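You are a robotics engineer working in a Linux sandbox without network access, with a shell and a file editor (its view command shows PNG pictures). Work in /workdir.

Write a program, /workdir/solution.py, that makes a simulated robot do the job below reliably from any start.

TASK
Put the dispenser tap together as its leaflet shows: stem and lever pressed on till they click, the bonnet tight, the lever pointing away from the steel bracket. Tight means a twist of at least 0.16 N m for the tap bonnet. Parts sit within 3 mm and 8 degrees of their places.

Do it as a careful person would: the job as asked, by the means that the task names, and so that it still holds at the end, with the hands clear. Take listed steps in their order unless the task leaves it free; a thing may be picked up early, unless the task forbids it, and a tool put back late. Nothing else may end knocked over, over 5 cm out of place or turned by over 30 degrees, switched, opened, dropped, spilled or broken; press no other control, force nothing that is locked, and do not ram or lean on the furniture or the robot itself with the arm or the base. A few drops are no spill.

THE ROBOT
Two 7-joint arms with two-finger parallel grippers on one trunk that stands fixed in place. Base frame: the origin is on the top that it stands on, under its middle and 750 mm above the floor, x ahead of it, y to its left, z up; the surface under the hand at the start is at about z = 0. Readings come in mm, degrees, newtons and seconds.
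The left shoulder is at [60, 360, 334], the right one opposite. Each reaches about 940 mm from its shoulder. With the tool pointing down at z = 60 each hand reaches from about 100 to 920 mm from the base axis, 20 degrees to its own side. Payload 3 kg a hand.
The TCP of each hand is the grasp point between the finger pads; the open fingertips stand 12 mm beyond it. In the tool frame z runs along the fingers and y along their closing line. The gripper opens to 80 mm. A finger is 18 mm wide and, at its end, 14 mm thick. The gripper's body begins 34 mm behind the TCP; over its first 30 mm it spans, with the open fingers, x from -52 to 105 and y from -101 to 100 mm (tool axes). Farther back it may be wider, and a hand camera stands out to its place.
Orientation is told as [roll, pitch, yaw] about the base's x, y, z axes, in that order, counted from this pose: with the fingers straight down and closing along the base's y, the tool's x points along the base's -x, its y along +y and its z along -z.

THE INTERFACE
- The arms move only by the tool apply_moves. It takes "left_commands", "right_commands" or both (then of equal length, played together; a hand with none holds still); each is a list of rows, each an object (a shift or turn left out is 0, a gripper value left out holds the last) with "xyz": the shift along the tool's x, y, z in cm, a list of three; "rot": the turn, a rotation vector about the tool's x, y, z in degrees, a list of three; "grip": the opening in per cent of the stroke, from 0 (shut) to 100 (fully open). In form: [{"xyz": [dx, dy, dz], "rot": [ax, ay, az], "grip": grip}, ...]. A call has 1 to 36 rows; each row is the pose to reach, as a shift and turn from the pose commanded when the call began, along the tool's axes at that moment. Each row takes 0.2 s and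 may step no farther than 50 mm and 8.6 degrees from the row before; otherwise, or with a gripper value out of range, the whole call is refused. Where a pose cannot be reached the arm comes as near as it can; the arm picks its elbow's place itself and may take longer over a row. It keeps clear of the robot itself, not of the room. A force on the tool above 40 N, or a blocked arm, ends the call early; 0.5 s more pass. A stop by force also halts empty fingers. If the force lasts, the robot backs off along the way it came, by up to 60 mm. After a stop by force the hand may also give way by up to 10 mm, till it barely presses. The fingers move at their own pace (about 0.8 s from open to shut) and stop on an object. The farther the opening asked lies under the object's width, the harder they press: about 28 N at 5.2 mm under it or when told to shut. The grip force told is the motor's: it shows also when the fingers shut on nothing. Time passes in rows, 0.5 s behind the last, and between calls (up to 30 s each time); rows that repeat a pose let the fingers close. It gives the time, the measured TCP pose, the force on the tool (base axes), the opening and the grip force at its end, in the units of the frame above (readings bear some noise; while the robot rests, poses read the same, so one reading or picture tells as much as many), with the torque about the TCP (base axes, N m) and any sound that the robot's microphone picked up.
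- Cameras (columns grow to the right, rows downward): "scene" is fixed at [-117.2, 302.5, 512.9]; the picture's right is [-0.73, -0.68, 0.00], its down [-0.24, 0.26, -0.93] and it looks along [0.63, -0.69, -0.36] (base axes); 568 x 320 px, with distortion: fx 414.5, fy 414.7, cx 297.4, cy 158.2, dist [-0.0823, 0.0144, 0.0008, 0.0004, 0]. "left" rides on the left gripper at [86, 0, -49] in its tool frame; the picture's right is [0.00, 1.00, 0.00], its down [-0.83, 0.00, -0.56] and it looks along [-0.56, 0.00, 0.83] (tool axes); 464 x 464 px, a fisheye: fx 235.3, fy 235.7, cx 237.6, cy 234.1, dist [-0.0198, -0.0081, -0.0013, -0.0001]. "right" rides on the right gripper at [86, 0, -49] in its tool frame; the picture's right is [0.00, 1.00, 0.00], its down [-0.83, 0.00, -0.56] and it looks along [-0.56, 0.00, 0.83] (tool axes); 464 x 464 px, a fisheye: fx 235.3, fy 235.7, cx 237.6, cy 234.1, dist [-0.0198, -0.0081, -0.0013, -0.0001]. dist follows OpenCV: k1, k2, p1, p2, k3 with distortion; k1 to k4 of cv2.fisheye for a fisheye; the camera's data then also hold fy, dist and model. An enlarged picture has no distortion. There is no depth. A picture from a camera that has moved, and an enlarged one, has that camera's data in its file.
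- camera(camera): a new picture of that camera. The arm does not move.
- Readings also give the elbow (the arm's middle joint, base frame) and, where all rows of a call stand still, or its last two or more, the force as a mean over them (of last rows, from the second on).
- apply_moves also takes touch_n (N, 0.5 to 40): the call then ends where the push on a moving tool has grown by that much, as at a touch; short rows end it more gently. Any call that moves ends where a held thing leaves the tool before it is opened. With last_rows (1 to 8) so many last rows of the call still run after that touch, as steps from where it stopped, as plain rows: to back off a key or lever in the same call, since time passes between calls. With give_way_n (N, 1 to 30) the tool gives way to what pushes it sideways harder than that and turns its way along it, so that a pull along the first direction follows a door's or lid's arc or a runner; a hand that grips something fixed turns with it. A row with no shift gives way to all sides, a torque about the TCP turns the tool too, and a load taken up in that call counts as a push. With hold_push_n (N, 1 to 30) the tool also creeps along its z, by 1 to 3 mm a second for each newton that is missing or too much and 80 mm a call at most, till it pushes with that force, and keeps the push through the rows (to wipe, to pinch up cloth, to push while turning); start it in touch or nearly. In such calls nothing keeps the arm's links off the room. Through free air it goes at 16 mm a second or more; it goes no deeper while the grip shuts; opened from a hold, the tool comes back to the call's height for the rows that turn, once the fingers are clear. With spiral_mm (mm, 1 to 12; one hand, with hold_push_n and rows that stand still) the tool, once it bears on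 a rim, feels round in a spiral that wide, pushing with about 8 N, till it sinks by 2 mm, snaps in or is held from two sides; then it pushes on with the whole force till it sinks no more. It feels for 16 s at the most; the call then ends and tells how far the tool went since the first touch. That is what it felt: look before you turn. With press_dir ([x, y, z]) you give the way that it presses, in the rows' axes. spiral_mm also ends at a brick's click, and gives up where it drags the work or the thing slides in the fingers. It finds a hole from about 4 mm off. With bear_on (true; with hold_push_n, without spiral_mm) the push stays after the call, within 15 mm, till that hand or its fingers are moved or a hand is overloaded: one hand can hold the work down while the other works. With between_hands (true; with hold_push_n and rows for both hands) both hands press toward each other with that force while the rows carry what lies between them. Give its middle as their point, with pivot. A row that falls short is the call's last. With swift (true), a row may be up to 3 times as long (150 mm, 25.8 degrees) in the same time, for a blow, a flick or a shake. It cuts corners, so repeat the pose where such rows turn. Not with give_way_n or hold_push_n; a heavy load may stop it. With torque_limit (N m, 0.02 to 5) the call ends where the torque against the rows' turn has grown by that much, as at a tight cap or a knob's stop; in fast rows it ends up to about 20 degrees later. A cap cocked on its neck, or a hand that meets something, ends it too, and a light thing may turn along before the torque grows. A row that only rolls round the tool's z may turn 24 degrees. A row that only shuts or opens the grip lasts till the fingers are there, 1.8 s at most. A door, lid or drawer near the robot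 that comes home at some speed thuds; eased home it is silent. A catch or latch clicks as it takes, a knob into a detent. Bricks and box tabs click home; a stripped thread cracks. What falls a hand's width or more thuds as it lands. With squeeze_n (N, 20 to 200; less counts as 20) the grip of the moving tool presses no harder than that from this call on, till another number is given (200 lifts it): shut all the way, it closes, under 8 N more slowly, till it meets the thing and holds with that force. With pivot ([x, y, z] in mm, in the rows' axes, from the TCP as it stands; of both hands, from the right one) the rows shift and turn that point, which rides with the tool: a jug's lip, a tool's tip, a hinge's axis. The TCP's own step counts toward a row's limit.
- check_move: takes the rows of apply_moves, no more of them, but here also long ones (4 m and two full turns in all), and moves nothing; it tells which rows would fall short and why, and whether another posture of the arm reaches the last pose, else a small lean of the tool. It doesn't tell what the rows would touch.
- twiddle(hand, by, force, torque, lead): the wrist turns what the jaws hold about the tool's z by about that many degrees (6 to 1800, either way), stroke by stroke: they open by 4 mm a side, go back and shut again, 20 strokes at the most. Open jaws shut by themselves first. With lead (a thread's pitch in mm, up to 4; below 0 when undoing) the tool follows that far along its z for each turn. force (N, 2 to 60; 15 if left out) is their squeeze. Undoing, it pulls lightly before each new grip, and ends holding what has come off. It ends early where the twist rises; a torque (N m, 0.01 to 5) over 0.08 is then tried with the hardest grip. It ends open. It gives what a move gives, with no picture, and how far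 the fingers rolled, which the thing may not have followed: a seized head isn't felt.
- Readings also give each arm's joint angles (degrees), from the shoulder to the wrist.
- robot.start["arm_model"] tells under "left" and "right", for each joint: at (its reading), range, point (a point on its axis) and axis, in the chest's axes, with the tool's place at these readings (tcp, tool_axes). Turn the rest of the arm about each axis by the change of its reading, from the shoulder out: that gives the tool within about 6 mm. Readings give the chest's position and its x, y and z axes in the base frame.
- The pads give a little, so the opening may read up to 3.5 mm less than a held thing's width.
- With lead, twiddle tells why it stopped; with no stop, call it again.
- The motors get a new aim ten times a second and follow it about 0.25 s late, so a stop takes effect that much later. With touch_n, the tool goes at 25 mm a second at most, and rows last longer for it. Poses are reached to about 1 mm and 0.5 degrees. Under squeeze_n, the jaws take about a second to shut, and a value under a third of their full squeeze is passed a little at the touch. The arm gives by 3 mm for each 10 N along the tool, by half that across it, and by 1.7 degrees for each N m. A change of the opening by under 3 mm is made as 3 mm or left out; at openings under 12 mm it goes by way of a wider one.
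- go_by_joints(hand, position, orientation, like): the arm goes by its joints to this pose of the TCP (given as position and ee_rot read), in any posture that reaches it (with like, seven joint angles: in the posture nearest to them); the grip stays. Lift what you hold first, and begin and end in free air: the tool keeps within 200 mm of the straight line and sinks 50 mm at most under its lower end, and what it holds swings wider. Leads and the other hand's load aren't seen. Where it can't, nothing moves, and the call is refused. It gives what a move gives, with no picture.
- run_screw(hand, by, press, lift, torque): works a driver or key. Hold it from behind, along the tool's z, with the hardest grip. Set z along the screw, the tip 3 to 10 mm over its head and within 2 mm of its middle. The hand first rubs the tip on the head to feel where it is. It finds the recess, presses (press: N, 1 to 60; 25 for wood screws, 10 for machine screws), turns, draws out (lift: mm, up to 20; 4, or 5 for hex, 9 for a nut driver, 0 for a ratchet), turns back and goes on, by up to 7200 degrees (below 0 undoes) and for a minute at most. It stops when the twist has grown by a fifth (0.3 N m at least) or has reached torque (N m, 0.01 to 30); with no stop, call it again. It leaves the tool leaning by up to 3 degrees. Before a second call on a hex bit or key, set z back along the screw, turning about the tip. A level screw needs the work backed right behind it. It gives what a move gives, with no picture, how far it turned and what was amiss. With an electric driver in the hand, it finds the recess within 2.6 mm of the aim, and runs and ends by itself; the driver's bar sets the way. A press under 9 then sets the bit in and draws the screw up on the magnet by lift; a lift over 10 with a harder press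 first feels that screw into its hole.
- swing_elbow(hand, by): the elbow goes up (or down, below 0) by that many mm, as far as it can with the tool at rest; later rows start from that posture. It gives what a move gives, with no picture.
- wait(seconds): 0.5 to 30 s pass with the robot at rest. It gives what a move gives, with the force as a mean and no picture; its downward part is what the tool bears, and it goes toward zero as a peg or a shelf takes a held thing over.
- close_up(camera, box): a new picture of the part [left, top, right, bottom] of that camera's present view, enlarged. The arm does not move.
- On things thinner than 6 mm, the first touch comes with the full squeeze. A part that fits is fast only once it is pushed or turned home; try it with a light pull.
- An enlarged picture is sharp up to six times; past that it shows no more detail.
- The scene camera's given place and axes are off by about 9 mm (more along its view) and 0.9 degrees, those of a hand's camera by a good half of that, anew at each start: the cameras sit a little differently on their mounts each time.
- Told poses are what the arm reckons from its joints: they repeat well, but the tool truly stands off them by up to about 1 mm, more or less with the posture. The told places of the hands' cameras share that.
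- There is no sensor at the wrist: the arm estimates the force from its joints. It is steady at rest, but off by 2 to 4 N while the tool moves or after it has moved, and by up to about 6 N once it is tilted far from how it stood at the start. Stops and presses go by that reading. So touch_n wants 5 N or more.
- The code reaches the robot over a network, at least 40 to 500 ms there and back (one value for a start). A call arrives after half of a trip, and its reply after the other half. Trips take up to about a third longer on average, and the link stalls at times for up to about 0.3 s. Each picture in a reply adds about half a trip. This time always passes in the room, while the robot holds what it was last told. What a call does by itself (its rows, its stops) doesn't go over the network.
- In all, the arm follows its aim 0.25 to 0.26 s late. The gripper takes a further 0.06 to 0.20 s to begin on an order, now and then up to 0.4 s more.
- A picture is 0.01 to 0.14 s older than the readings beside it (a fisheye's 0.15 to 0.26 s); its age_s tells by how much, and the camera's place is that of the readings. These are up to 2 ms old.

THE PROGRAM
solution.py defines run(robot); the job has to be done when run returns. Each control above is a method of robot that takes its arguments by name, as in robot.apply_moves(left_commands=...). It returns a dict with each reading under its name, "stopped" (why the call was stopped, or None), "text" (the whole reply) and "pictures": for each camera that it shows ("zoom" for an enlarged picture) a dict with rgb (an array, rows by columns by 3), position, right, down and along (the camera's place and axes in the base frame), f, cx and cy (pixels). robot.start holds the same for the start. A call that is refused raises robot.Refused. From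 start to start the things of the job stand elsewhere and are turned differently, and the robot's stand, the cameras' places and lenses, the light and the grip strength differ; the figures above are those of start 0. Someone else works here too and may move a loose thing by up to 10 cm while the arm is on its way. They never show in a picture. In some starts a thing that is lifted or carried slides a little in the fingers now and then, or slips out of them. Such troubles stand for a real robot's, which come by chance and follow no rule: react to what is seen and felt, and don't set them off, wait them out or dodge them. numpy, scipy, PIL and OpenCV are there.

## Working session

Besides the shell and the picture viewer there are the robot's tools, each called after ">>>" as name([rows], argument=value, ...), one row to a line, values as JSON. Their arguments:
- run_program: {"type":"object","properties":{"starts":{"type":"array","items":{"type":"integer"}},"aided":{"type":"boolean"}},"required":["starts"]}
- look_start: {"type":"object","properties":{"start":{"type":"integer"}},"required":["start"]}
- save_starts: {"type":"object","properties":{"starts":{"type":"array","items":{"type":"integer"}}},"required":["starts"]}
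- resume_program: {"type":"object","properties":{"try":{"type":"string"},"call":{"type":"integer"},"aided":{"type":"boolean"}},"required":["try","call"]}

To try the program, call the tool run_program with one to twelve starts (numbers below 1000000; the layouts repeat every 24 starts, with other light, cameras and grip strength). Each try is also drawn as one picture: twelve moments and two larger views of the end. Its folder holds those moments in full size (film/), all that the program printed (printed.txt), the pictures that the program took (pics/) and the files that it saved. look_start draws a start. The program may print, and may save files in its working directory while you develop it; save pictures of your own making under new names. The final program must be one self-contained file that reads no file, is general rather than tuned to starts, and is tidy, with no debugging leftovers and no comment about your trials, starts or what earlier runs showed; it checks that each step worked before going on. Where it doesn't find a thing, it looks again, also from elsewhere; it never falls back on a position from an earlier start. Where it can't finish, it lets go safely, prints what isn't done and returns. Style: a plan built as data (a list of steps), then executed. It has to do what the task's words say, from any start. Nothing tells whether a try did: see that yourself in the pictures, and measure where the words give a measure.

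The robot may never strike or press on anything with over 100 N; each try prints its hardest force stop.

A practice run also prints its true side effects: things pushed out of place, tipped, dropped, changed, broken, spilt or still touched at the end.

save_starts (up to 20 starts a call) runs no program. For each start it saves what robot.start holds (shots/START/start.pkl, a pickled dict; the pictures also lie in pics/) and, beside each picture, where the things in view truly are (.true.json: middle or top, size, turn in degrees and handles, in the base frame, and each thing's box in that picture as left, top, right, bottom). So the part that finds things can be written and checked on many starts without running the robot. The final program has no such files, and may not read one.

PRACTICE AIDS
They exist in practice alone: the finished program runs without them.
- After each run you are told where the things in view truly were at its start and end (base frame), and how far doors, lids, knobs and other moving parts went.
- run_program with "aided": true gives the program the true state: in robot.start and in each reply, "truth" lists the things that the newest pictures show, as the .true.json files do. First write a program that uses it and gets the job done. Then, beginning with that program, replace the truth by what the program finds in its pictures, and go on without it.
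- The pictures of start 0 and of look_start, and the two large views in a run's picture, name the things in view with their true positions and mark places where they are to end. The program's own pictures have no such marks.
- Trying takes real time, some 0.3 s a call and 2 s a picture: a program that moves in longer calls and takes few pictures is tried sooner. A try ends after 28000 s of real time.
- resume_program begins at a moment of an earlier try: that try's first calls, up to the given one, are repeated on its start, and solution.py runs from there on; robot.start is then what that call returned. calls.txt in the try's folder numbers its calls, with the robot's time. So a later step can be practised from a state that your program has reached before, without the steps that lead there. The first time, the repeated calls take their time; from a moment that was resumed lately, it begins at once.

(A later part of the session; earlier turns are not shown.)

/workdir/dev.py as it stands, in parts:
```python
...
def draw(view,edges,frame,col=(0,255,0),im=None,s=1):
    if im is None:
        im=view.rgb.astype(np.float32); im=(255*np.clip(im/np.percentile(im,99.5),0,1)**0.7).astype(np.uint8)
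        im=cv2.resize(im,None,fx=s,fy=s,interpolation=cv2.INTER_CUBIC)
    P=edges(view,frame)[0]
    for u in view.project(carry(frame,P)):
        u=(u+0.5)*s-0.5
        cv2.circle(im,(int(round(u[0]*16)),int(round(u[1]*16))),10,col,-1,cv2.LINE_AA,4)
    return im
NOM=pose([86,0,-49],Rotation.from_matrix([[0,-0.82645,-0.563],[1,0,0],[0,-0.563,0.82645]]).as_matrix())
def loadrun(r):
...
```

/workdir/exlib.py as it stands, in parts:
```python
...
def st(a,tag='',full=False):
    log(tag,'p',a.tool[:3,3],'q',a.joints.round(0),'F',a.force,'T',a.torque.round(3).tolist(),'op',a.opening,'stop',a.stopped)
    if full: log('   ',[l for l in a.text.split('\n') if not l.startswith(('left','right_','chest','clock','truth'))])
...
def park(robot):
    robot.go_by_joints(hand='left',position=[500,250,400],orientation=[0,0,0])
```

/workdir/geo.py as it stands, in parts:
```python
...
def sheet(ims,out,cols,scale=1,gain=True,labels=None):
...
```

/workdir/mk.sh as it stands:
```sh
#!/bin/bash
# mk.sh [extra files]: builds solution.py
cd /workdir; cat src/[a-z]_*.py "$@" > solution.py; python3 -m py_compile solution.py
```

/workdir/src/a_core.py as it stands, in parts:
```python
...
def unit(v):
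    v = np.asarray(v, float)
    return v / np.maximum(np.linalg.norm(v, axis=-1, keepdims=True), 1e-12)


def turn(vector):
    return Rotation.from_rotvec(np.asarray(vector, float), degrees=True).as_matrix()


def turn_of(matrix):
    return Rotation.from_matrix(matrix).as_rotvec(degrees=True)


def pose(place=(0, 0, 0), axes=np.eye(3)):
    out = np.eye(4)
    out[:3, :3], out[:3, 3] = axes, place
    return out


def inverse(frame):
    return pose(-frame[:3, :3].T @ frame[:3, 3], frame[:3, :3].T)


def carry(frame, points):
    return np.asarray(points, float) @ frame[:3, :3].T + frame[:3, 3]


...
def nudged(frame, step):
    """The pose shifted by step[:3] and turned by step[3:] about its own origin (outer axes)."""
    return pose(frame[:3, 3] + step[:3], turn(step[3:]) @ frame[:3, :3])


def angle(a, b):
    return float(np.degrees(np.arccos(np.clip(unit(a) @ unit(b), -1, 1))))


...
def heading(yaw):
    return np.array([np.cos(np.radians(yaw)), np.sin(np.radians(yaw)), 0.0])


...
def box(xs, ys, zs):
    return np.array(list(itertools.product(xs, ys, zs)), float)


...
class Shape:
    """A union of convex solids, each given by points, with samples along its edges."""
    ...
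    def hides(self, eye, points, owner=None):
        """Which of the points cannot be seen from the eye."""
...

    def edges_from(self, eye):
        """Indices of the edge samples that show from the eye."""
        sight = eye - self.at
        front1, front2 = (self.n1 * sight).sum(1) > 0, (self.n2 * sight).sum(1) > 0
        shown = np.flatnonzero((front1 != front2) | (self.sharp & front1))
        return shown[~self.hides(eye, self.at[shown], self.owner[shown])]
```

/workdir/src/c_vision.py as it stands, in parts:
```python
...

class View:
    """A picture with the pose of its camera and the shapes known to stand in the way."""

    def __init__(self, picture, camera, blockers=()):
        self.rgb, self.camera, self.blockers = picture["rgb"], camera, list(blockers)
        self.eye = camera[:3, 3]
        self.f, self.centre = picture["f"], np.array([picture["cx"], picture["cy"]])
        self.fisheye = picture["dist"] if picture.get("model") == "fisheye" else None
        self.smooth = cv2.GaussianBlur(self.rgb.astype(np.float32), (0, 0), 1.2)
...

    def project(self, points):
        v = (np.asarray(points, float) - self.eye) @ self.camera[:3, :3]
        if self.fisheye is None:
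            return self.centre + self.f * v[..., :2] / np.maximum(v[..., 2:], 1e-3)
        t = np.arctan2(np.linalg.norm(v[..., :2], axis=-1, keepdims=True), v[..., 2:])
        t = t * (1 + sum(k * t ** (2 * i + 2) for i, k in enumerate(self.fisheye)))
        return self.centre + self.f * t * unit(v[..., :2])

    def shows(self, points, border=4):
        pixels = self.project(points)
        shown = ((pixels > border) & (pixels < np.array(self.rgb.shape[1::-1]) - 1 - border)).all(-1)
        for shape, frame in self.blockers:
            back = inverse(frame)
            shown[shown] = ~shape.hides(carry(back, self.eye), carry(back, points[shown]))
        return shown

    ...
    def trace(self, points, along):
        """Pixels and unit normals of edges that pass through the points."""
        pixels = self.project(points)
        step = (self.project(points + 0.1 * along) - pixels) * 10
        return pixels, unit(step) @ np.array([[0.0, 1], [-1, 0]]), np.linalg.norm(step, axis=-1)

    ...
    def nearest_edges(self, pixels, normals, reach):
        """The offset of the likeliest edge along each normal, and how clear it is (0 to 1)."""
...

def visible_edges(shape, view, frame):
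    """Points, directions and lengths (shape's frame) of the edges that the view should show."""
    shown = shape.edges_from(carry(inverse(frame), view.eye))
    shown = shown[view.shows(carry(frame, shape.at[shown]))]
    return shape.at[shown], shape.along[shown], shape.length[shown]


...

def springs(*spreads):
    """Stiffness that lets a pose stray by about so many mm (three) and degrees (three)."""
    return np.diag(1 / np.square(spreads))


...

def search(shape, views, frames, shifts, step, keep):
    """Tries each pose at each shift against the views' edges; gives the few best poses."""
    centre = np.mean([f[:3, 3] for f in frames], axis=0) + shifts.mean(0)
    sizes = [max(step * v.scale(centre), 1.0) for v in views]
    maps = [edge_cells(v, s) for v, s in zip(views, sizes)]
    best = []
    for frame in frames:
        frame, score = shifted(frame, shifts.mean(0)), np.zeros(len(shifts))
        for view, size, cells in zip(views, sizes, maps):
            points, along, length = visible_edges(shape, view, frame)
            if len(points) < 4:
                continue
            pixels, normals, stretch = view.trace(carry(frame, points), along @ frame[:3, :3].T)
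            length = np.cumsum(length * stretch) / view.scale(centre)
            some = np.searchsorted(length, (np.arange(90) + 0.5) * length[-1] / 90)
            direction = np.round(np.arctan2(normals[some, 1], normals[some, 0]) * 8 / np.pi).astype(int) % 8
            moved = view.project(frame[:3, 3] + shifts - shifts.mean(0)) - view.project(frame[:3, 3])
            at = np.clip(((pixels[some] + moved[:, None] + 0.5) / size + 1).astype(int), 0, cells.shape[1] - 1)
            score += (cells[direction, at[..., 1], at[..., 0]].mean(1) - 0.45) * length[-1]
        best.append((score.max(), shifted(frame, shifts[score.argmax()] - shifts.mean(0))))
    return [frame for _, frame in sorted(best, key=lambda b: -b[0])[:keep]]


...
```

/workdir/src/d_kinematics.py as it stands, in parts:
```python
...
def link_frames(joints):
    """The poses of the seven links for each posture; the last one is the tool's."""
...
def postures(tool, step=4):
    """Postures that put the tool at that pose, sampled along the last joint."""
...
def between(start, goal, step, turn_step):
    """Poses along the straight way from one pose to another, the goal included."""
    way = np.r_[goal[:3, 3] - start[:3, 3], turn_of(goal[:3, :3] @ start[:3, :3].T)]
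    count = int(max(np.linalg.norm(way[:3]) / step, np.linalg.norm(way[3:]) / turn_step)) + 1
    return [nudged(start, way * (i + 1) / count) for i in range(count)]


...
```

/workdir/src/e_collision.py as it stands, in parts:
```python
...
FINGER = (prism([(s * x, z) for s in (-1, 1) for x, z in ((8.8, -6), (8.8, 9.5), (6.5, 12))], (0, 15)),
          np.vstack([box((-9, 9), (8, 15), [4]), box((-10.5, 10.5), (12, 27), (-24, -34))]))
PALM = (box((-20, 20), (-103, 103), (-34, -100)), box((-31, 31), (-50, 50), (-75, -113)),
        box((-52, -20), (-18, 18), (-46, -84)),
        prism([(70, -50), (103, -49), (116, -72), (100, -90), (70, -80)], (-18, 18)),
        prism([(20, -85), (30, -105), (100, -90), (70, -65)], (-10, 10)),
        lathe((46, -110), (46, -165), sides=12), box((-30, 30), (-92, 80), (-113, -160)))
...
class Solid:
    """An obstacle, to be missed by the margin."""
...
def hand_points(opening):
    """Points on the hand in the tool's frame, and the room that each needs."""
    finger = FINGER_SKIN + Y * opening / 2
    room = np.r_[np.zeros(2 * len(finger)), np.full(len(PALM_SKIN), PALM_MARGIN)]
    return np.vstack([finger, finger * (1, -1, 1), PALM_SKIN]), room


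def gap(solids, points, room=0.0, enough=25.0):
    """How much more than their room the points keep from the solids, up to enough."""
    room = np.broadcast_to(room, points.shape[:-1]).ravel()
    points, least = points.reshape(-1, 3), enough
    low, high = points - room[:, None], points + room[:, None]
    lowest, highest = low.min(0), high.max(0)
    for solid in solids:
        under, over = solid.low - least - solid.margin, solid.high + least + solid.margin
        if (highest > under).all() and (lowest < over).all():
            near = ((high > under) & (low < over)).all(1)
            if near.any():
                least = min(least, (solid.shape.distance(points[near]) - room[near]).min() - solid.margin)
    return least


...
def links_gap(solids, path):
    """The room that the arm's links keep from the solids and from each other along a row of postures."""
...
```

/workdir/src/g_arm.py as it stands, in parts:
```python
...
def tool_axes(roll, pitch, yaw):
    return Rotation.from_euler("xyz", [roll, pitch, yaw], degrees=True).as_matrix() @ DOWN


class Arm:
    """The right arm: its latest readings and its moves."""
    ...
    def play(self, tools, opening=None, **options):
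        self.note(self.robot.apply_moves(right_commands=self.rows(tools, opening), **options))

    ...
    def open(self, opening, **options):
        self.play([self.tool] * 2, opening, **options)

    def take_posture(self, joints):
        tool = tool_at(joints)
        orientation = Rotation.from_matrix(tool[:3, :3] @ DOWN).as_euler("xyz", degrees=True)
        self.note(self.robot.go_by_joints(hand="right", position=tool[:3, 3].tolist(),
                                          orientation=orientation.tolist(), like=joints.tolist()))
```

View /workdir/v/m1.png

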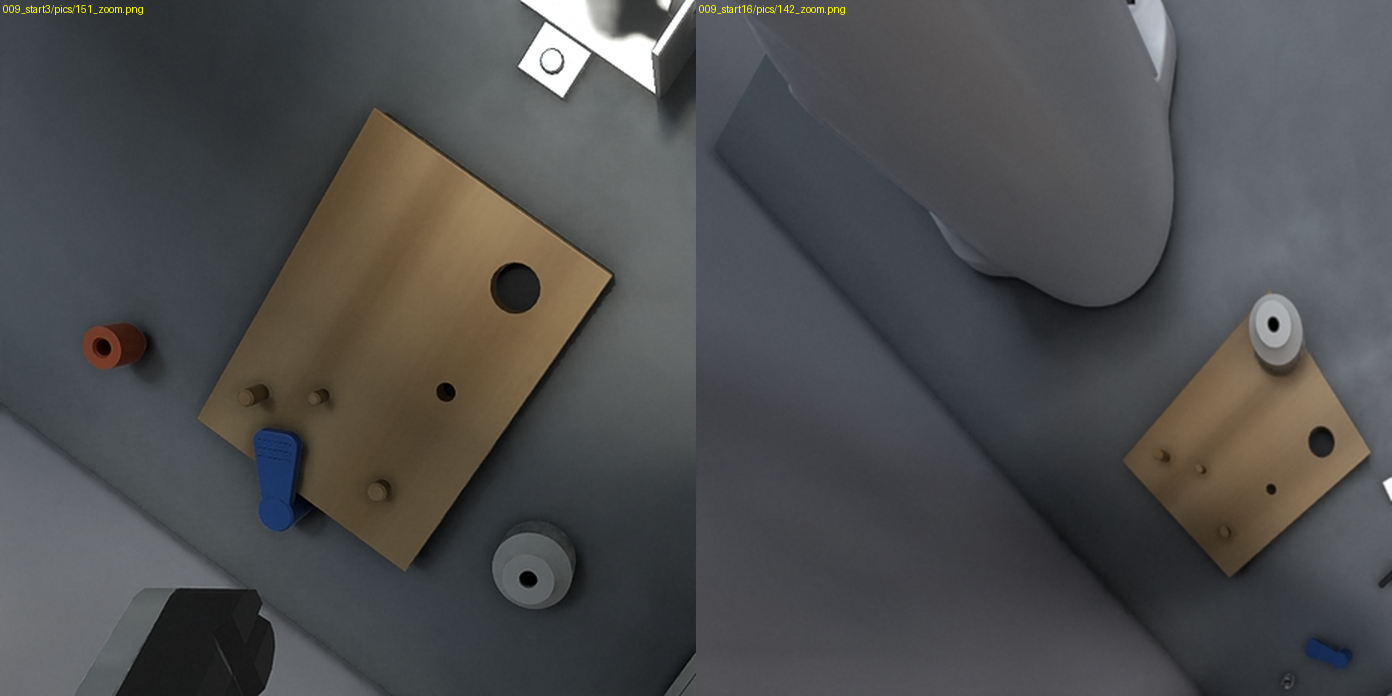

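```bash
cd /workdir; python3 - <<'E'
import re
s=open('src/c_vision.py').read()
a=s.index('def visible_edges'); b=s.index('def springs')
s=s[:a]+'''def adjust(sightings, frames, stiffness, reaches, anchors):
    """Moves poses till the edges of models lie on those in pictures; gives them and the share that fits.

    A sighting is a view, a model and a function that gives the model's pose from the poses sought.
    stiffness holds the poses to their anchors. reaches are the distances searched in turn.
    """
    def stepped(step):
        return [nudged(frame, part) for frame, part in zip(frames, step.reshape(-1, 6))]

    support, count = 0.0, 6 * len(frames)
    for reach in reaches:
        trials = [stepped(0.01 * e) for e in np.eye(count)]
        slopes, gaps, weights, widths, total, fitting = [], [], [], [], 1e-9, 0.0
        for view, model, place in sightings:
            frame = place(*frames)
            own, along, length = model.seen(view, frame)
            if len(own) < 4:
                continue
            points = carry(frame, own)
            scale = view.scale(points.mean(0))
            pixels, normals, stretch = view.trace(points, along @ frame[:3, :3].T)
            offset, clear = view.nearest_edges(pixels, normals, max(reach * scale, 2))
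            pull = ((view.project(points + 0.1 * np.eye(3)[:, None]) - pixels) * normals).sum(2).T * 10 / scale
            length = length * stretch / scale
            slopes.append(np.stack([((carry(place(*t), own) - points) * pull).sum(1) * 100 for t in trials], 1))
            gaps.append(offset / scale)
            weights.append(length * clear * min(scale, 8) ** 2 / 25)
            widths.append(np.full(len(points), max(0.4 * reach, 0.8 / scale)))
            total += length.sum()
            fitting += (length * clear * (abs(offset) < max(1.2, 0.3 * scale))).sum()
        support = fitting / total
        if not slopes:
            break
        slopes, gaps, weights, widths = map(np.concatenate, (slopes, gaps, weights, widths))
        drift = np.concatenate([difference(anchor, frame) for anchor, frame in zip(anchors, frames)])
        step, damping = np.zeros(count), np.diag(np.resize([0.1] * 3 + [0.005] * 3, count))
        for _ in range(4):
            trust = 4 * weights / (1 + ((gaps - slopes @ step) / widths) ** 2)
            step = np.linalg.solve((slopes.T * trust) @ slopes + stiffness + damping,
                                   slopes.T @ (trust * gaps) - stiffness @ drift)
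        frames = stepped(step)
    return frames, support


def fit(model, views, frame, stiffness, reaches, anchor=None):
    """Fits one model's pose to the views; gives the pose and the share of its edges that fits."""
    sightings = [(view, model, lambda f: f) for view in views]
    frames, support = adjust(sightings, [frame], stiffness, reaches, [frame if anchor is None else anchor])
    return frames[0], support


'''+s[b:]
s=s.replace('def search(shape,','def search(model,').replace('visible_edges(shape, view, frame)','model.seen(view, frame)')
open('src/c_vision.py','w').write(s)
s=open('src/a_core.py').read()
s=s.replace('''def angle(a, b):''','''def difference(start, goal):
    """The step by which one pose is nudged into the other."""
    return np.r_[goal[:3, 3] - start[:3, 3], turn_of(goal[:3, :3] @ start[:3, :3].T)]


def angle(a, b):''')
a=s.index('    def edges_from')
s=s[:a]+'''    def seen(self, view, frame):
        """Points, directions and lengths of the edges that the view should show of it at that pose."""
        eye = carry(inverse(frame), view.eye)
        front1, front2 = ((normals * (eye - self.at)).sum(1) > 0 for normals in (self.n1, self.n2))
        shown = np.flatnonzero((front1 != front2) | (self.sharp & front1))
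        shown = shown[~self.hides(eye, self.at[shown], self.owner[shown])]
        shown = shown[view.shows(carry(frame, self.at[shown]))]
        return self.at[shown], self.along[shown], self.length[shown]
'''
open('src/a_core.py','w').write(s)
s=open('src/d_kinematics.py').read()
s=s.replace("way = np.r_[goal[:3, 3] - start[:3, 3], turn_of(goal[:3, :3] @ start[:3, :3].T)]","way = difference(start, goal)")
open('src/d_kinematics.py','w').write(s)
s=open('dev.py').read()
s=s.replace('P=edges(view,frame)[0]','P=edges.seen(view,frame)[0]')
open('dev.py','w').write(s)
E
cat > t1.py <<'E'
from dev import *
V=loadrun('runs/009_start3'); v=V['p3 tap parts board']
f,s=fit(BOARD,[V[f'p{k} tap parts board'] for k in range(4)],pose([348.5,-494.3,-1],turn(-90*Z)),springs(5,5,5,5,5,5),[3,2,1,.5]); print(f[:3,3],s)
for u in [(246,396),(316,398),(378,491)]:
    d=v.camera[:3,:3]@np.r_[((np.array(u)+.5)/1.5-.5-v.centre)/v.f,1]; P=v.eye+d*(26+f[2,3]-v.eye[2])/d[2]; print(carry(inverse(f),P), 16/1.5/v.scale(P))
def station(cam,pitch,yaw):
    R=tool_axes(0,pitch,yaw); return pose(np.array(cam)-R@NOM[:3,3],R)
for cam,p,y in [((330,-270,400),30,30),((330,-440,400),30,-30),((440,-370,390),48,0),((260,-370,400),18,0)]:
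    T=station(cam,p,y); Q=postures(T); Q=Q[(abs(Q[:,0])<90)&(abs(Q[:,2])<90)]; q=Q[abs(link_frames(Q)[:,3,1,3]+350).argmin()]
    P=carry(T,hand_points(80)[0]); print(T[:3,3],q,links_gap([],q[None]),P.min(0),P.max(0))
E
python3 t1.py
```

```text
[ 348.5  -494.51   -0.7 ] 0.9348975260865869
[ 51.37 -40.    25.86] 7.7290918039151855
[ 32.52 -13.19  25.93] 7.326432677805199
[50.77 31.28 25.99] 7.322712934307701
[ 373.28 -245.01  314.56] [ 11.46 -17.29  10.36 137.35  -1.65  89.31  -9.  ] 25.0 [ 308.25 -334.37  300.92] [ 511.06 -122.15  480.46]
[ 373.28 -464.99  314.56] [-23.59 -17.66   2.2  137.97   4.82  89.44   7.  ] 25.0 [ 308.25 -597.65  300.92] [ 505.06 -375.63  480.46]
[ 461.13 -370.    293.3 ] [  0.12   8.47  -1.17 114.1   -0.68 105.42  -1.  ] 25.0 [ 428.62 -473.    280.41] [ 614.53 -267.    437.89]
[ 326.65 -370.    326.82] [ -0.58 -39.56  -1.04 153.32  -1.06  84.23  -1.  ] 25.0 [ 238.58 -473.    313.4 ] [ 421.39 -267.    497.96]
```

```bash
cd /workdir; python3 - <<'E'
s=open('src/c_vision.py').read()
a=s.index('class View'); b=s.index('    def project(self')
s=s[:a]+'''# The hand camera's nominal pose in the tool's frame: x right, y down, z along the view.
MOUNT = pose((86, 0, -49), Rotation.from_matrix([[0, -0.82645, -0.563], [1, 0, 0], [0, -0.563, 0.82645]]).as_matrix())


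class View:
    """A picture of the hand's camera, with the pose of the tool and the opening of its fingers."""

    def __init__(self, picture, tool, opening, mount):
        self.rgb, self.tool, self.opening = picture["rgb"], tool, opening
        self.f, self.centre = picture["f"], np.array([picture["cx"], picture["cy"]])
        self.fisheye = picture["dist"] if picture.get("model") == "fisheye" else None
        self.blockers = [(hand_shape(opening), tool)]
        self.set_mount(mount)
        smooth = cv2.GaussianBlur(self.rgb.astype(np.float32), (0, 0), 1.2)
        self.slopes = [cv2.Sobel(smooth, cv2.CV_32F, *d) / 8 for d in ((1, 0), (0, 1))]
        lit = smooth.max(2) > 3
        self.grain = max(float(np.percentile(np.linalg.norm(self.slopes[0], axis=2)[lit], 40)), 0.15)

    def set_mount(self, mount):
        self.camera = self.tool @ mount
        self.eye = self.camera[:3, 3]

'''+s[b:]
s=s.replace('''    def shows(self, points, border=4):
        pixels = self.project(points)
        shown = ((pixels > border) & (pixels < np.array(self.rgb.shape[1::-1]) - 1 - border)).all(-1)
        for shape''','''    def frames(self, points, border=4):
        pixels = self.project(points)
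        return ((pixels > border) & (pixels < np.array(self.rgb.shape[1::-1]) - 1 - border)).all(-1)

    def shows(self, points):
        shown = self.frames(points)
        for shape''')
open('src/c_vision.py','w').write(s)
s=open('src/e_collision.py').read()
s=s.replace('''def gap(solids''','''def hand_shape(opening):
    """What of the hand can come between its camera and a thing."""
    return Shape(PALM[0], *[(cloud + Y * opening / 2) * (1, side, 1) for cloud in FINGER for side in (1, -1)])


def gap(solids''')
open('src/e_collision.py','w').write(s)
E
cat > src/h_eye.py <<'E'


# ---------------------------------------------------------------- the hand's camera

class Pads:
    """The edges of the finger pads that the camera sees, as a model in the tool's frame."""

    LINES = np.array([((6.73, 2.04, 11.05), (7.2, 8.54, 10.84)), ((-8.82, 1.01, -5.55), (-8.71, 7.01, -5.75)),
                      ((8.89, 9.48, -5), (8.77, 9.49, 8)), ((7.51, 8.05, -6.11), (-7.5, 8.08, -6.11)),
                      ((-8.71, 0.06, -5.5), (-8.6, 0, -1.01))])

    def seen(self, view, frame):
        runs = (self.LINES[:, 1] - self.LINES[:, 0]).repeat(10, axis=0)
        points = np.linspace(self.LINES[:, 0], self.LINES[:, 1], 10, axis=1).reshape(-1, 3) + Y * view.opening / 2
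        points, runs = (np.vstack([a, a * (1, -1, 1)]) for a in (points, runs))
        shown = view.frames(carry(frame, points))
        return points[shown], unit(runs[shown]), np.linalg.norm(runs[shown], axis=1) / 9


class Eye:
    """Takes pictures with the right hand's camera and keeps the estimate of how it is mounted."""

    def __init__(self, robot, arm):
        self.robot, self.arm, self.mount = robot, arm, MOUNT
        self.lens = robot.start["pictures"]["right"]

    def view(self, picture):
        axes = np.c_[picture["right"], picture["down"], picture["along"]] @ MOUNT[:3, :3].T
        tool = pose(self.arm.tool[:3, 3], Rotation.from_matrix(axes).as_matrix())
        return View(picture, tool, self.arm.opening, self.mount)

    def wide(self):
        return self.view(self.robot.camera(camera="right")["pictures"]["right"])

    def close(self, point, radius):
        """An enlarged picture of what lies within the radius round the point."""
        lens = View(self.lens, self.arm.tool, self.arm.opening, self.mount)
        last = len(lens.rgb) - 1
        half = int(np.clip(lens.f * np.arctan(radius / np.linalg.norm(point - lens.eye)), 38, 130))
        u, v = np.clip(lens.project(point), half + 1, last - half).astype(int).tolist()
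        reply = self.robot.close_up(camera="right", box=[u - half, v - half, u + half, v + half])
        return self.view(reply["pictures"]["zoom"])
E
cat > ex5.py <<'E'
STATIONS = [((300, -250, 400), 26, 30), ((300, -340, 400), 26, -25), ((450, -380, 400), 48, 0)]
def run(robot):
    a=Arm(robot); e=Eye(robot,a); out=[]
    def keep(v,tag): out.append(dict(tag=tag,rgb=v.rgb,f=v.f,cx=v.centre[0],cy=v.centre[1],model='fisheye' if v.fisheye is not None else None,dist=v.fisheye,tool=v.tool,op=v.opening))
    up=(400-robot.start['left_position'][2])/10
    robot.apply_moves(left_commands=[{'xyz':[0,0,-up*(i+1)/4]} for i in range(4)]); park(robot)
    keep(e.wide(),'start')
    for op in (80,40):
        a.open(op); keep(e.close(carry(a.tool,(0,0,3)),op/2+20),'pads')
    for k,(cam,p,y) in enumerate(STATIONS):
        if k==0: a.open(80)
        R=tool_axes(0,p,y); T=pose(np.array(cam)-R@MOUNT[:3,3],R)
        Q=postures(T); Q=Q[(abs(Q[:,0])<90)&(abs(Q[:,2])<90)]; q=Q[abs(link_frames(Q)[:,3,1,3]+340).argmin()]
        a.take_posture(q); st(a); a.play([a.tool]*2); st(a)
        keep(e.wide(),f'wide{k}')
        for P in box((240,440),(-600,-400,-200),[0]): keep(e.close(P,150),f'tile{k}')
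        keep(e.close(carry(a.tool,(0,0,3)),60),f'pads{k}')
    tr=robot.camera(camera='right').get('truth')
    pickle.dump((out,tr),open('out.pkl','wb'))
E
./mk.sh exlib.py ex5.py; df -h /workdir | tail -1; du -sh runs
```

```text
/dev/vda        252G  2.0G   80G   3% /
501M	runs
```

>>> run_program(starts=[24,26], aided=true)

```text
start 24: the program ran to its end; ended at 29 s after 39 calls; force stops 0; side effects: none; picture: runs/011_start24/film.png
truly, at the start (base frame, mm): seal cup middle [284.0, -540.0, 10.0], turned 161.0 degrees; tap spring middle [496.0, -467.0, 6.0], turned 37.0 degrees; valve stem middle [385.0, -584.0, 6.0], turned -176.0 degrees; tap bonnet middle [453.0, -408.0, 10.0], turned -152.0 degrees; blue tap lever middle [255.0, -455.0, 20.0], turned 144.0 degrees; mill spindle middle [403.0, -95.0, 68.0], turned -90.0 degrees; spring collar middle [403.0, -41.0, 18.0], turned -90.0 degrees; dispenser tap leaflet middle [637.0, -391.0, 133.0], turned -89.0 degrees; mill spring middle [403.0, 13.0, 20.0], turned -90.0 degrees; grind ring middle [406.0, 67.0, 21.0], turned -90.0 degrees; domed nut middle [346.0, -98.0, 23.0], turned -90.0 degrees; thumb nut middle [346.0, -44.0, 21.0], turned -90.0 degrees; thumb nut middle [346.0, 9.0, 21.0], turned -90.0 degrees; mill parts board middle [348.0, -15.0, 11.0], turned -90.0 degrees; cone burr middle [342.0, 65.0, 23.0], turned -90.0 degrees; hand mill leaflet middle [642.0, 230.0, 133.0], turned -90.0 degrees
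truly, at the end (base frame, mm): seal cup middle [284.0, -540.0, 10.0], turned 161.0 degrees; tap spring middle [496.0, -467.0, 6.0], turned 37.0 degrees; valve stem middle [385.0, -584.0, 6.0], turned -176.0 degrees; tap bonnet middle [453.0, -408.0, 10.0], turned -152.0 degrees; blue tap lever middle [255.0, -455.0, 20.0], turned 144.0 degrees; dispenser tap leaflet middle [637.0, -391.0, 133.0], turned -89.0 degrees; hand mill leaflet middle [642.0, 230.0, 133.0], turned -90.0 degrees; tap parts board middle [256.0, -394.0, 13.0], turned -69.0 degrees; mill spindle middle [403.0, -95.0, 68.0], turned -90.0 degrees; mill case middle [333.0, 200.0, 69.0], turned -90.0 degrees; ring burr middle [423.0, 355.0, 9.0], turned -90.0 degrees; domed nut middle [346.0, -98.0, 23.0], turned -90.0 degrees; grind ring middle [406.0, 67.0, 21.0], turned -90.0 degrees; spring collar middle [403.0, -41.0, 18.0], turned -90.0 degrees

start 26: the program ran to its end; ended at 22 s after 39 calls; force stops 0; side effects: none; picture: runs/011_start26/film.png
truly, at the start (base frame, mm): seal cup middle [403.0, -654.0, 10.0], turned 50.0 degrees; tap spring middle [277.0, -517.0, 20.0], turned -104.0 degrees; valve stem middle [417.0, -605.0, 6.0], turned -13.0 degrees; tap bonnet middle [201.0, -624.0, 10.0], turned 72.0 degrees; blue tap lever middle [377.0, -427.0, 6.0], turned 136.0 degrees; tap parts board middle [298.0, -545.0, 13.0], turned -90.0 degrees; dispenser tap leaflet middle [568.0, -400.0, 133.0], turned -83.0 degrees; mill spindle middle [353.0, -145.0, 68.0], turned -90.0 degrees; hand mill leaflet middle [592.0, 180.0, 133.0], turned -90.0 degrees; spring collar middle [353.0, -91.0, 18.0], turned -90.0 degrees; mill spring middle [353.0, -37.0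, 20.0], turned -90.0 degrees; grind ring middle [356.0, 17.0, 21.0], turned -90.0 degrees; thumb nut middle [296.0, -94.0, 21.0], turned -90.0 degrees; thumb nut middle [296.0, -41.0, 21.0], turned -90.0 degrees; domed nut middle [296.0, -148.0, 23.0], turned -90.0 degrees; mill parts board middle [298.0, -65.0, 11.0], turned -90.0 degrees
truly, at the end (base frame, mm): seal cup middle [403.0, -654.0, 10.0], turned 50.0 degrees; tap spring middle [277.0, -517.0, 20.0], turned -104.0 degrees; valve stem middle [417.0, -605.0, 6.0], turned -13.0 degrees; tap bonnet middle [201.0, -624.0, 10.0], turned 72.0 degrees; blue tap lever middle [377.0, -427.0, 6.0], turned 136.0 degrees; dispenser tap leaflet middle [568.0, -400.0, 133.0], turned -83.0 degrees; hand mill leaflet middle [592.0, 180.0, 133.0], turned -90.0 degrees; mill spindle middle [353.0, -145.0, 68.0], turned -90.0 degrees; tap parts board middle [298.0, -545.0, 13.0], turned -90.0 degrees; domed nut middle [296.0, -148.0, 23.0], turned -90.0 degrees; ring burr middle [373.0, 305.0, 9.0], turned -90.0 degrees; spring collar middle [353.0, -91.0, 18.0], turned -90.0 degrees; mill case middle [283.0, 150.0, 69.0], turned -90.0 degrees; thumb nut middle [296.0, -94.0, 21.0], turned -90.0 degrees; crank knob middle [240.0, -120.0, 29.0], turned -90.0 degrees
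```

```bash
cd /workdir; cat runs/011_start26/log.txt; cat >> dev.py <<'E'
def loadsurvey(r,mount=None):
    o,tr=pickle.load(open(r+'/out.pkl','rb')); V={}
    for p in o: V.setdefault(p['tag'],[]).append(View(p,p['tool'],p['op'],MOUNT if mount is None else mount))
    return V
E
cat > t1.py <<'E'
from dev import *
V=loadsurvey('runs/011_start26')
sheet([v.rgb for k in ('wide0','wide1','wide2','pads','pads0','tile0','tile2') for v in V[k]],'v/m1.png',6,scale=0.6)
print([round(v.f) for v in V['tile0']])
E
python3 t1.py
```

```text
 p [ 347.6 -221.7  318.6] q [  8. -24.  17. 142.   3.  87.  -9.] F [ 1.4 -0.8  0.5] T [-0.24, 0.28, 0.11] op 79.9 stop None
 p [ 347.8 -222.1  318.8] q [  8. -24.  17. 142.   3.  87.  -9.] F [ 1.5 -0.8  0.5] T [-0.23, 0.28, 0.11] op 79.9 stop None
 p [ 350.4 -363.5  318. ] q [-10. -29.   4. 147.   9.  87.  15.] F [0.8 1.4 1.6] T [-0.46, 0.02, 0.2] op 79.9 stop None
 p [ 350.5 -363.5  318. ] q [-10. -29.   4. 147.   9.  87.  15.] F [1.1 1.6 1.8] T [-0.46, 0.07, 0.23] op 79.9 stop None
 p [ 471.3 -379.7  303.7] q [ 20.  10. -24. 111.   1. 107.  -5.] F [0.8 1.5 1.5] T [-0.69, 0.11, 0.33] op 79.9 stop None
 p [ 471.1 -379.8  303.7] q [ 20.  10. -24. 111.   1. 107.  -5.] F [0.8 1.4 1.5] T [-0.69, 0.1, 0.32] op 79.9 stop None
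[254, 416, 530, 209, 492, 585]
```

View /workdir/v/m1.png

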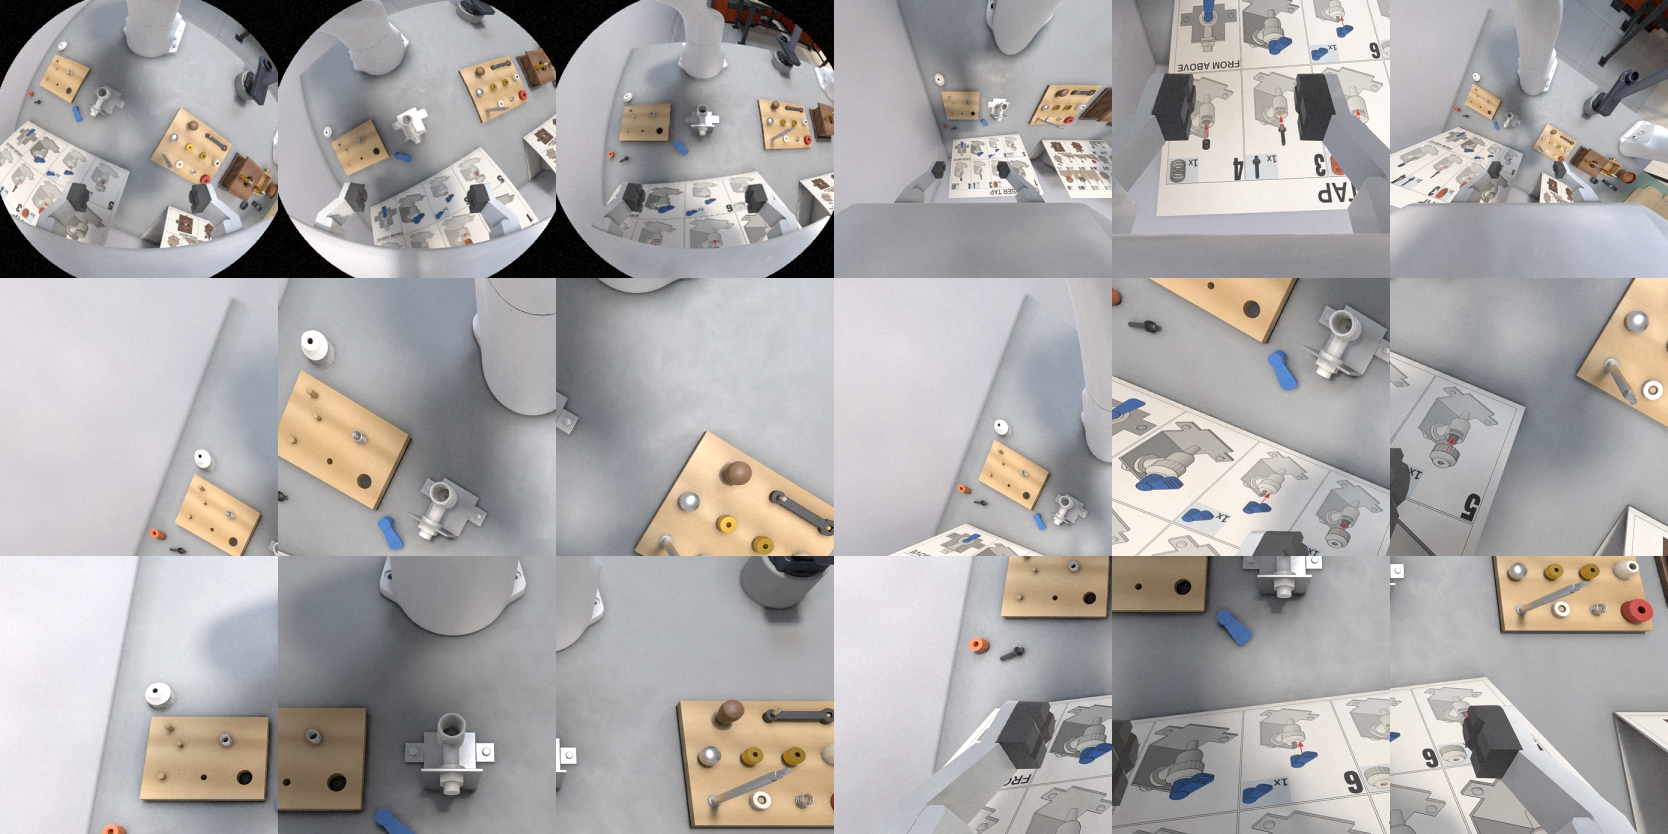

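```bash
cd /workdir; grep -n close_up runs/011_start26/calls.txt | head -5; cat > t1.py <<'E'
from dev import *
import re
o,tr=pickle.load(open('runs/011_start26/out.pkl','rb')); L=o[0]
lens=View(L,np.eye(4),80,np.eye(4))
def tang(u):
    d=(u-lens.centre)/lens.f; r=np.linalg.norm(d,axis=-1,keepdims=True); t=r.copy()
    for _ in range(30): t=r/(1+sum(k*t**(2*i+2) for i,k in enumerate(lens.fisheye)))
    return d/r*np.tan(t)
for p,P,rad in [(o[2],None,40)]+[(o[4+i],P,150) for i,P in enumerate(box((240,440),(-600,-400,-200),[0]))]:
    l=View(L,p['tool'],80,MOUNT); P=carry(p['tool'],(0,0,3)) if P is None else P
    half=int(np.clip(l.f*np.arctan(rad/np.linalg.norm(P-l.eye)),38,130)); u,v=np.clip(l.project(P),half+1,463-half).astype(int)
    c=tang(box((u-half,u+half),(v-half,v+half),[0])[:,:2]-.5)
    print((u,v,half),'corners',c.min(0),c.max(0),'zoom',(np.array([-.5,463.5])-p['cx'])/p['f'],(np.array([-.5,463.5])-p['cy'])/p['f'])
E
python3 t1.py
```

```text
5:5 4.9 s close_up
7:7 6.7 s close_up
12:12 11.6 s close_up
13:13 11.8 s close_up
14:14 12.0 s close_up
(np.int64(237), np.int64(334), 89) corners [-0.55  0.05] [0.54 1.16] zoom [-0.56  0.55] [0.05 1.16]
(np.int64(104), np.int64(97), 64) corners [-2.33 -2.37] [-0.32 -0.34] zoom [-2.15 -0.32] [-2.15 -0.32]
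(np.int64(180), np.int64(130), 78) corners [-0.92 -1.24] [ 0.11 -0.11] zoom [-0.96  0.16] [-1.23 -0.11]
(np.int64(280), np.int64(184), 82) corners [-0.2  -0.73] [0.68 0.15] zoom [-0.19  0.68] [-0.72  0.15]
(np.int64(63), np.int64(182), 62) corners [-2.15 -1.04] [-0.52  0.07] zoom [-2.15  0.07] [-2.15  0.07]
(np.int64(129), np.int64(227), 75) corners [-1.09 -0.49] [-0.15  0.39] zoom [-1.09 -0.14] [-0.52  0.42]
(np.int64(223), np.int64(282), 79) corners [-0.48 -0.14] [0.31 0.64] zoom [-0.48  0.32] [-0.14  0.65]
```

```bash
cd /workdir; python3 - <<'E'
s=open('src/h_eye.py').read()
a=s.index('    def close(self')
s=s[:a]+'''    def patch(self, middle, half):
        """An enlarged picture of a square of sight lines, given by their slopes to the camera's axis."""
        corners = box(middle[0] + half * np.array([-1, 1]), middle[1] + half * np.array([-1, 1]), [1])
        u, v = self.lens.project(corners).T.reshape(2, 2, 2)
        last = len(self.lens.rgb) - 1
        left, top = np.clip([u[0].max(), v[:, 0].max()], 0, last - 24)
        right, bottom = np.clip([u[1].min(), v[:, 1].min()], [left + 24, top + 24], last)
        reply = self.robot.close_up(camera="right", box=[int(round(a)) for a in (left, top, right, bottom)])
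        return self.view(reply["pictures"]["zoom"])

    def close(self, points, border):
        """An enlarged picture of the points, with a border of so many mm."""
        points = carry(inverse(self.arm.tool @ self.mount), points)
        depth = np.maximum(points[:, 2:], 20)
        slopes = np.clip(points[:, :2] / depth, -1.3, 1.3)
        low, high = (slopes - border / depth).min(0), (slopes + border / depth).max(0)
        return self.patch((low + high) / 2, max((high - low).max() / 2, 0.17))
'''
s=s.replace('self.lens = robot.start["pictures"]["right"]','self.lens = View(robot.start["pictures"]["right"], np.eye(4), 80, np.eye(4))')
s=s.replace('''class Eye:''','''def aimed(place, target, yaw):
    """The tool's pose that has the camera at the place, looking at the target, its picture's foot toward yaw."""
    along = unit(np.subtract(target, place))
    right = unit(np.cross(heading(yaw), along))
    return pose(place, np.c_[right, np.cross(along, right), along]) @ inverse(MOUNT)


class Eye:''')
open('src/h_eye.py','w').write(s)
E
cat > ex5.py <<'E'
STATIONS = [((290, -240, 400), (330, -340, 0), 25), ((270, -350, 400), (330, -440, 0), -20), ((450, -380, 400), (340, -400, 0), 0)]
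def run(robot):
    a=Arm(robot); e=Eye(robot,a); out=[]
    def keep(v,tag): out.append(dict(tag=tag,rgb=v.rgb,f=v.f,cx=v.centre[0],cy=v.centre[1],model='fisheye' if v.fisheye is not None else None,dist=v.fisheye,tool=v.tool,op=v.opening))
    up=(400-robot.start['left_position'][2])/10
    robot.apply_moves(left_commands=[{'xyz':[0,0,-up*(i+1)/4]} for i in range(4)]); park(robot)
    pads=lambda: e.close(carry(a.tool,box((-9,9),(-a.opening/2-10,a.opening/2+10),(-6,12))),6)
    for op in (80,30):
        a.open(op); keep(pads(),'pads')
    for k,s in enumerate(STATIONS):
        T=aimed(*s)
        Q=postures(T); Q=Q[(abs(Q[:,0])<90)&(abs(Q[:,2])<90)]; q=Q[abs(link_frames(Q)[:,3,1,3]+340).argmin()]
        a.take_posture(q); st(a)
        keep(pads(),f'pads{k}')
        if k==0: a.open(80)
        keep(e.wide(),f'wide{k}')
        for m in itertools.product((-.62,0,.62),(-.35,.27)): keep(e.patch(m,.36),f'tile{k}')
    pickle.dump((out,None),open('out.pkl','wb'))
E
./mk.sh exlib.py ex5.py; cat > t1.py <<'E'
from dev import *
exec(open('ex5.py').read())
for s in STATIONS:
    T=aimed(*s); Q=postures(T); Q=Q[(abs(Q[:,0])<90)&(abs(Q[:,2])<90)]; q=Q[abs(link_frames(Q)[:,3,1,3]+340).argmin()]
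    P=carry(T,hand_points(80)[0]); print(T[:3,3],q,links_gap([],q[None]),P.min(0),P.max(0),links_gap([Solid([box((-600,900),(-650,-550),(0,1500))])],q[None]))
E
python3 t1.py
```

```text
[ 338.06 -243.24  313.53] [ 10.71 -19.04  17.75 139.74  -6.17  94.38   7.  ] 25.0 [ 268.43 -322.79  286.16] [468.76 -97.22 480.5 ] 25.0
[ 323.32 -382.49  323.2 ] [-11.62 -35.54   7.38 150.86   1.16  88.11  15.  ] 25.0 [ 247.71 -485.22  301.11] [ 440.47 -278.58  495.26] 25.0
[ 468.39 -384.86  302.86] [ 30.75  12.27 -34.48 110.69   0.28 108.51  -5.  ] 25.0 [ 438.99 -487.39  287.28] [ 623.88 -277.99  444.62] 25.0
```

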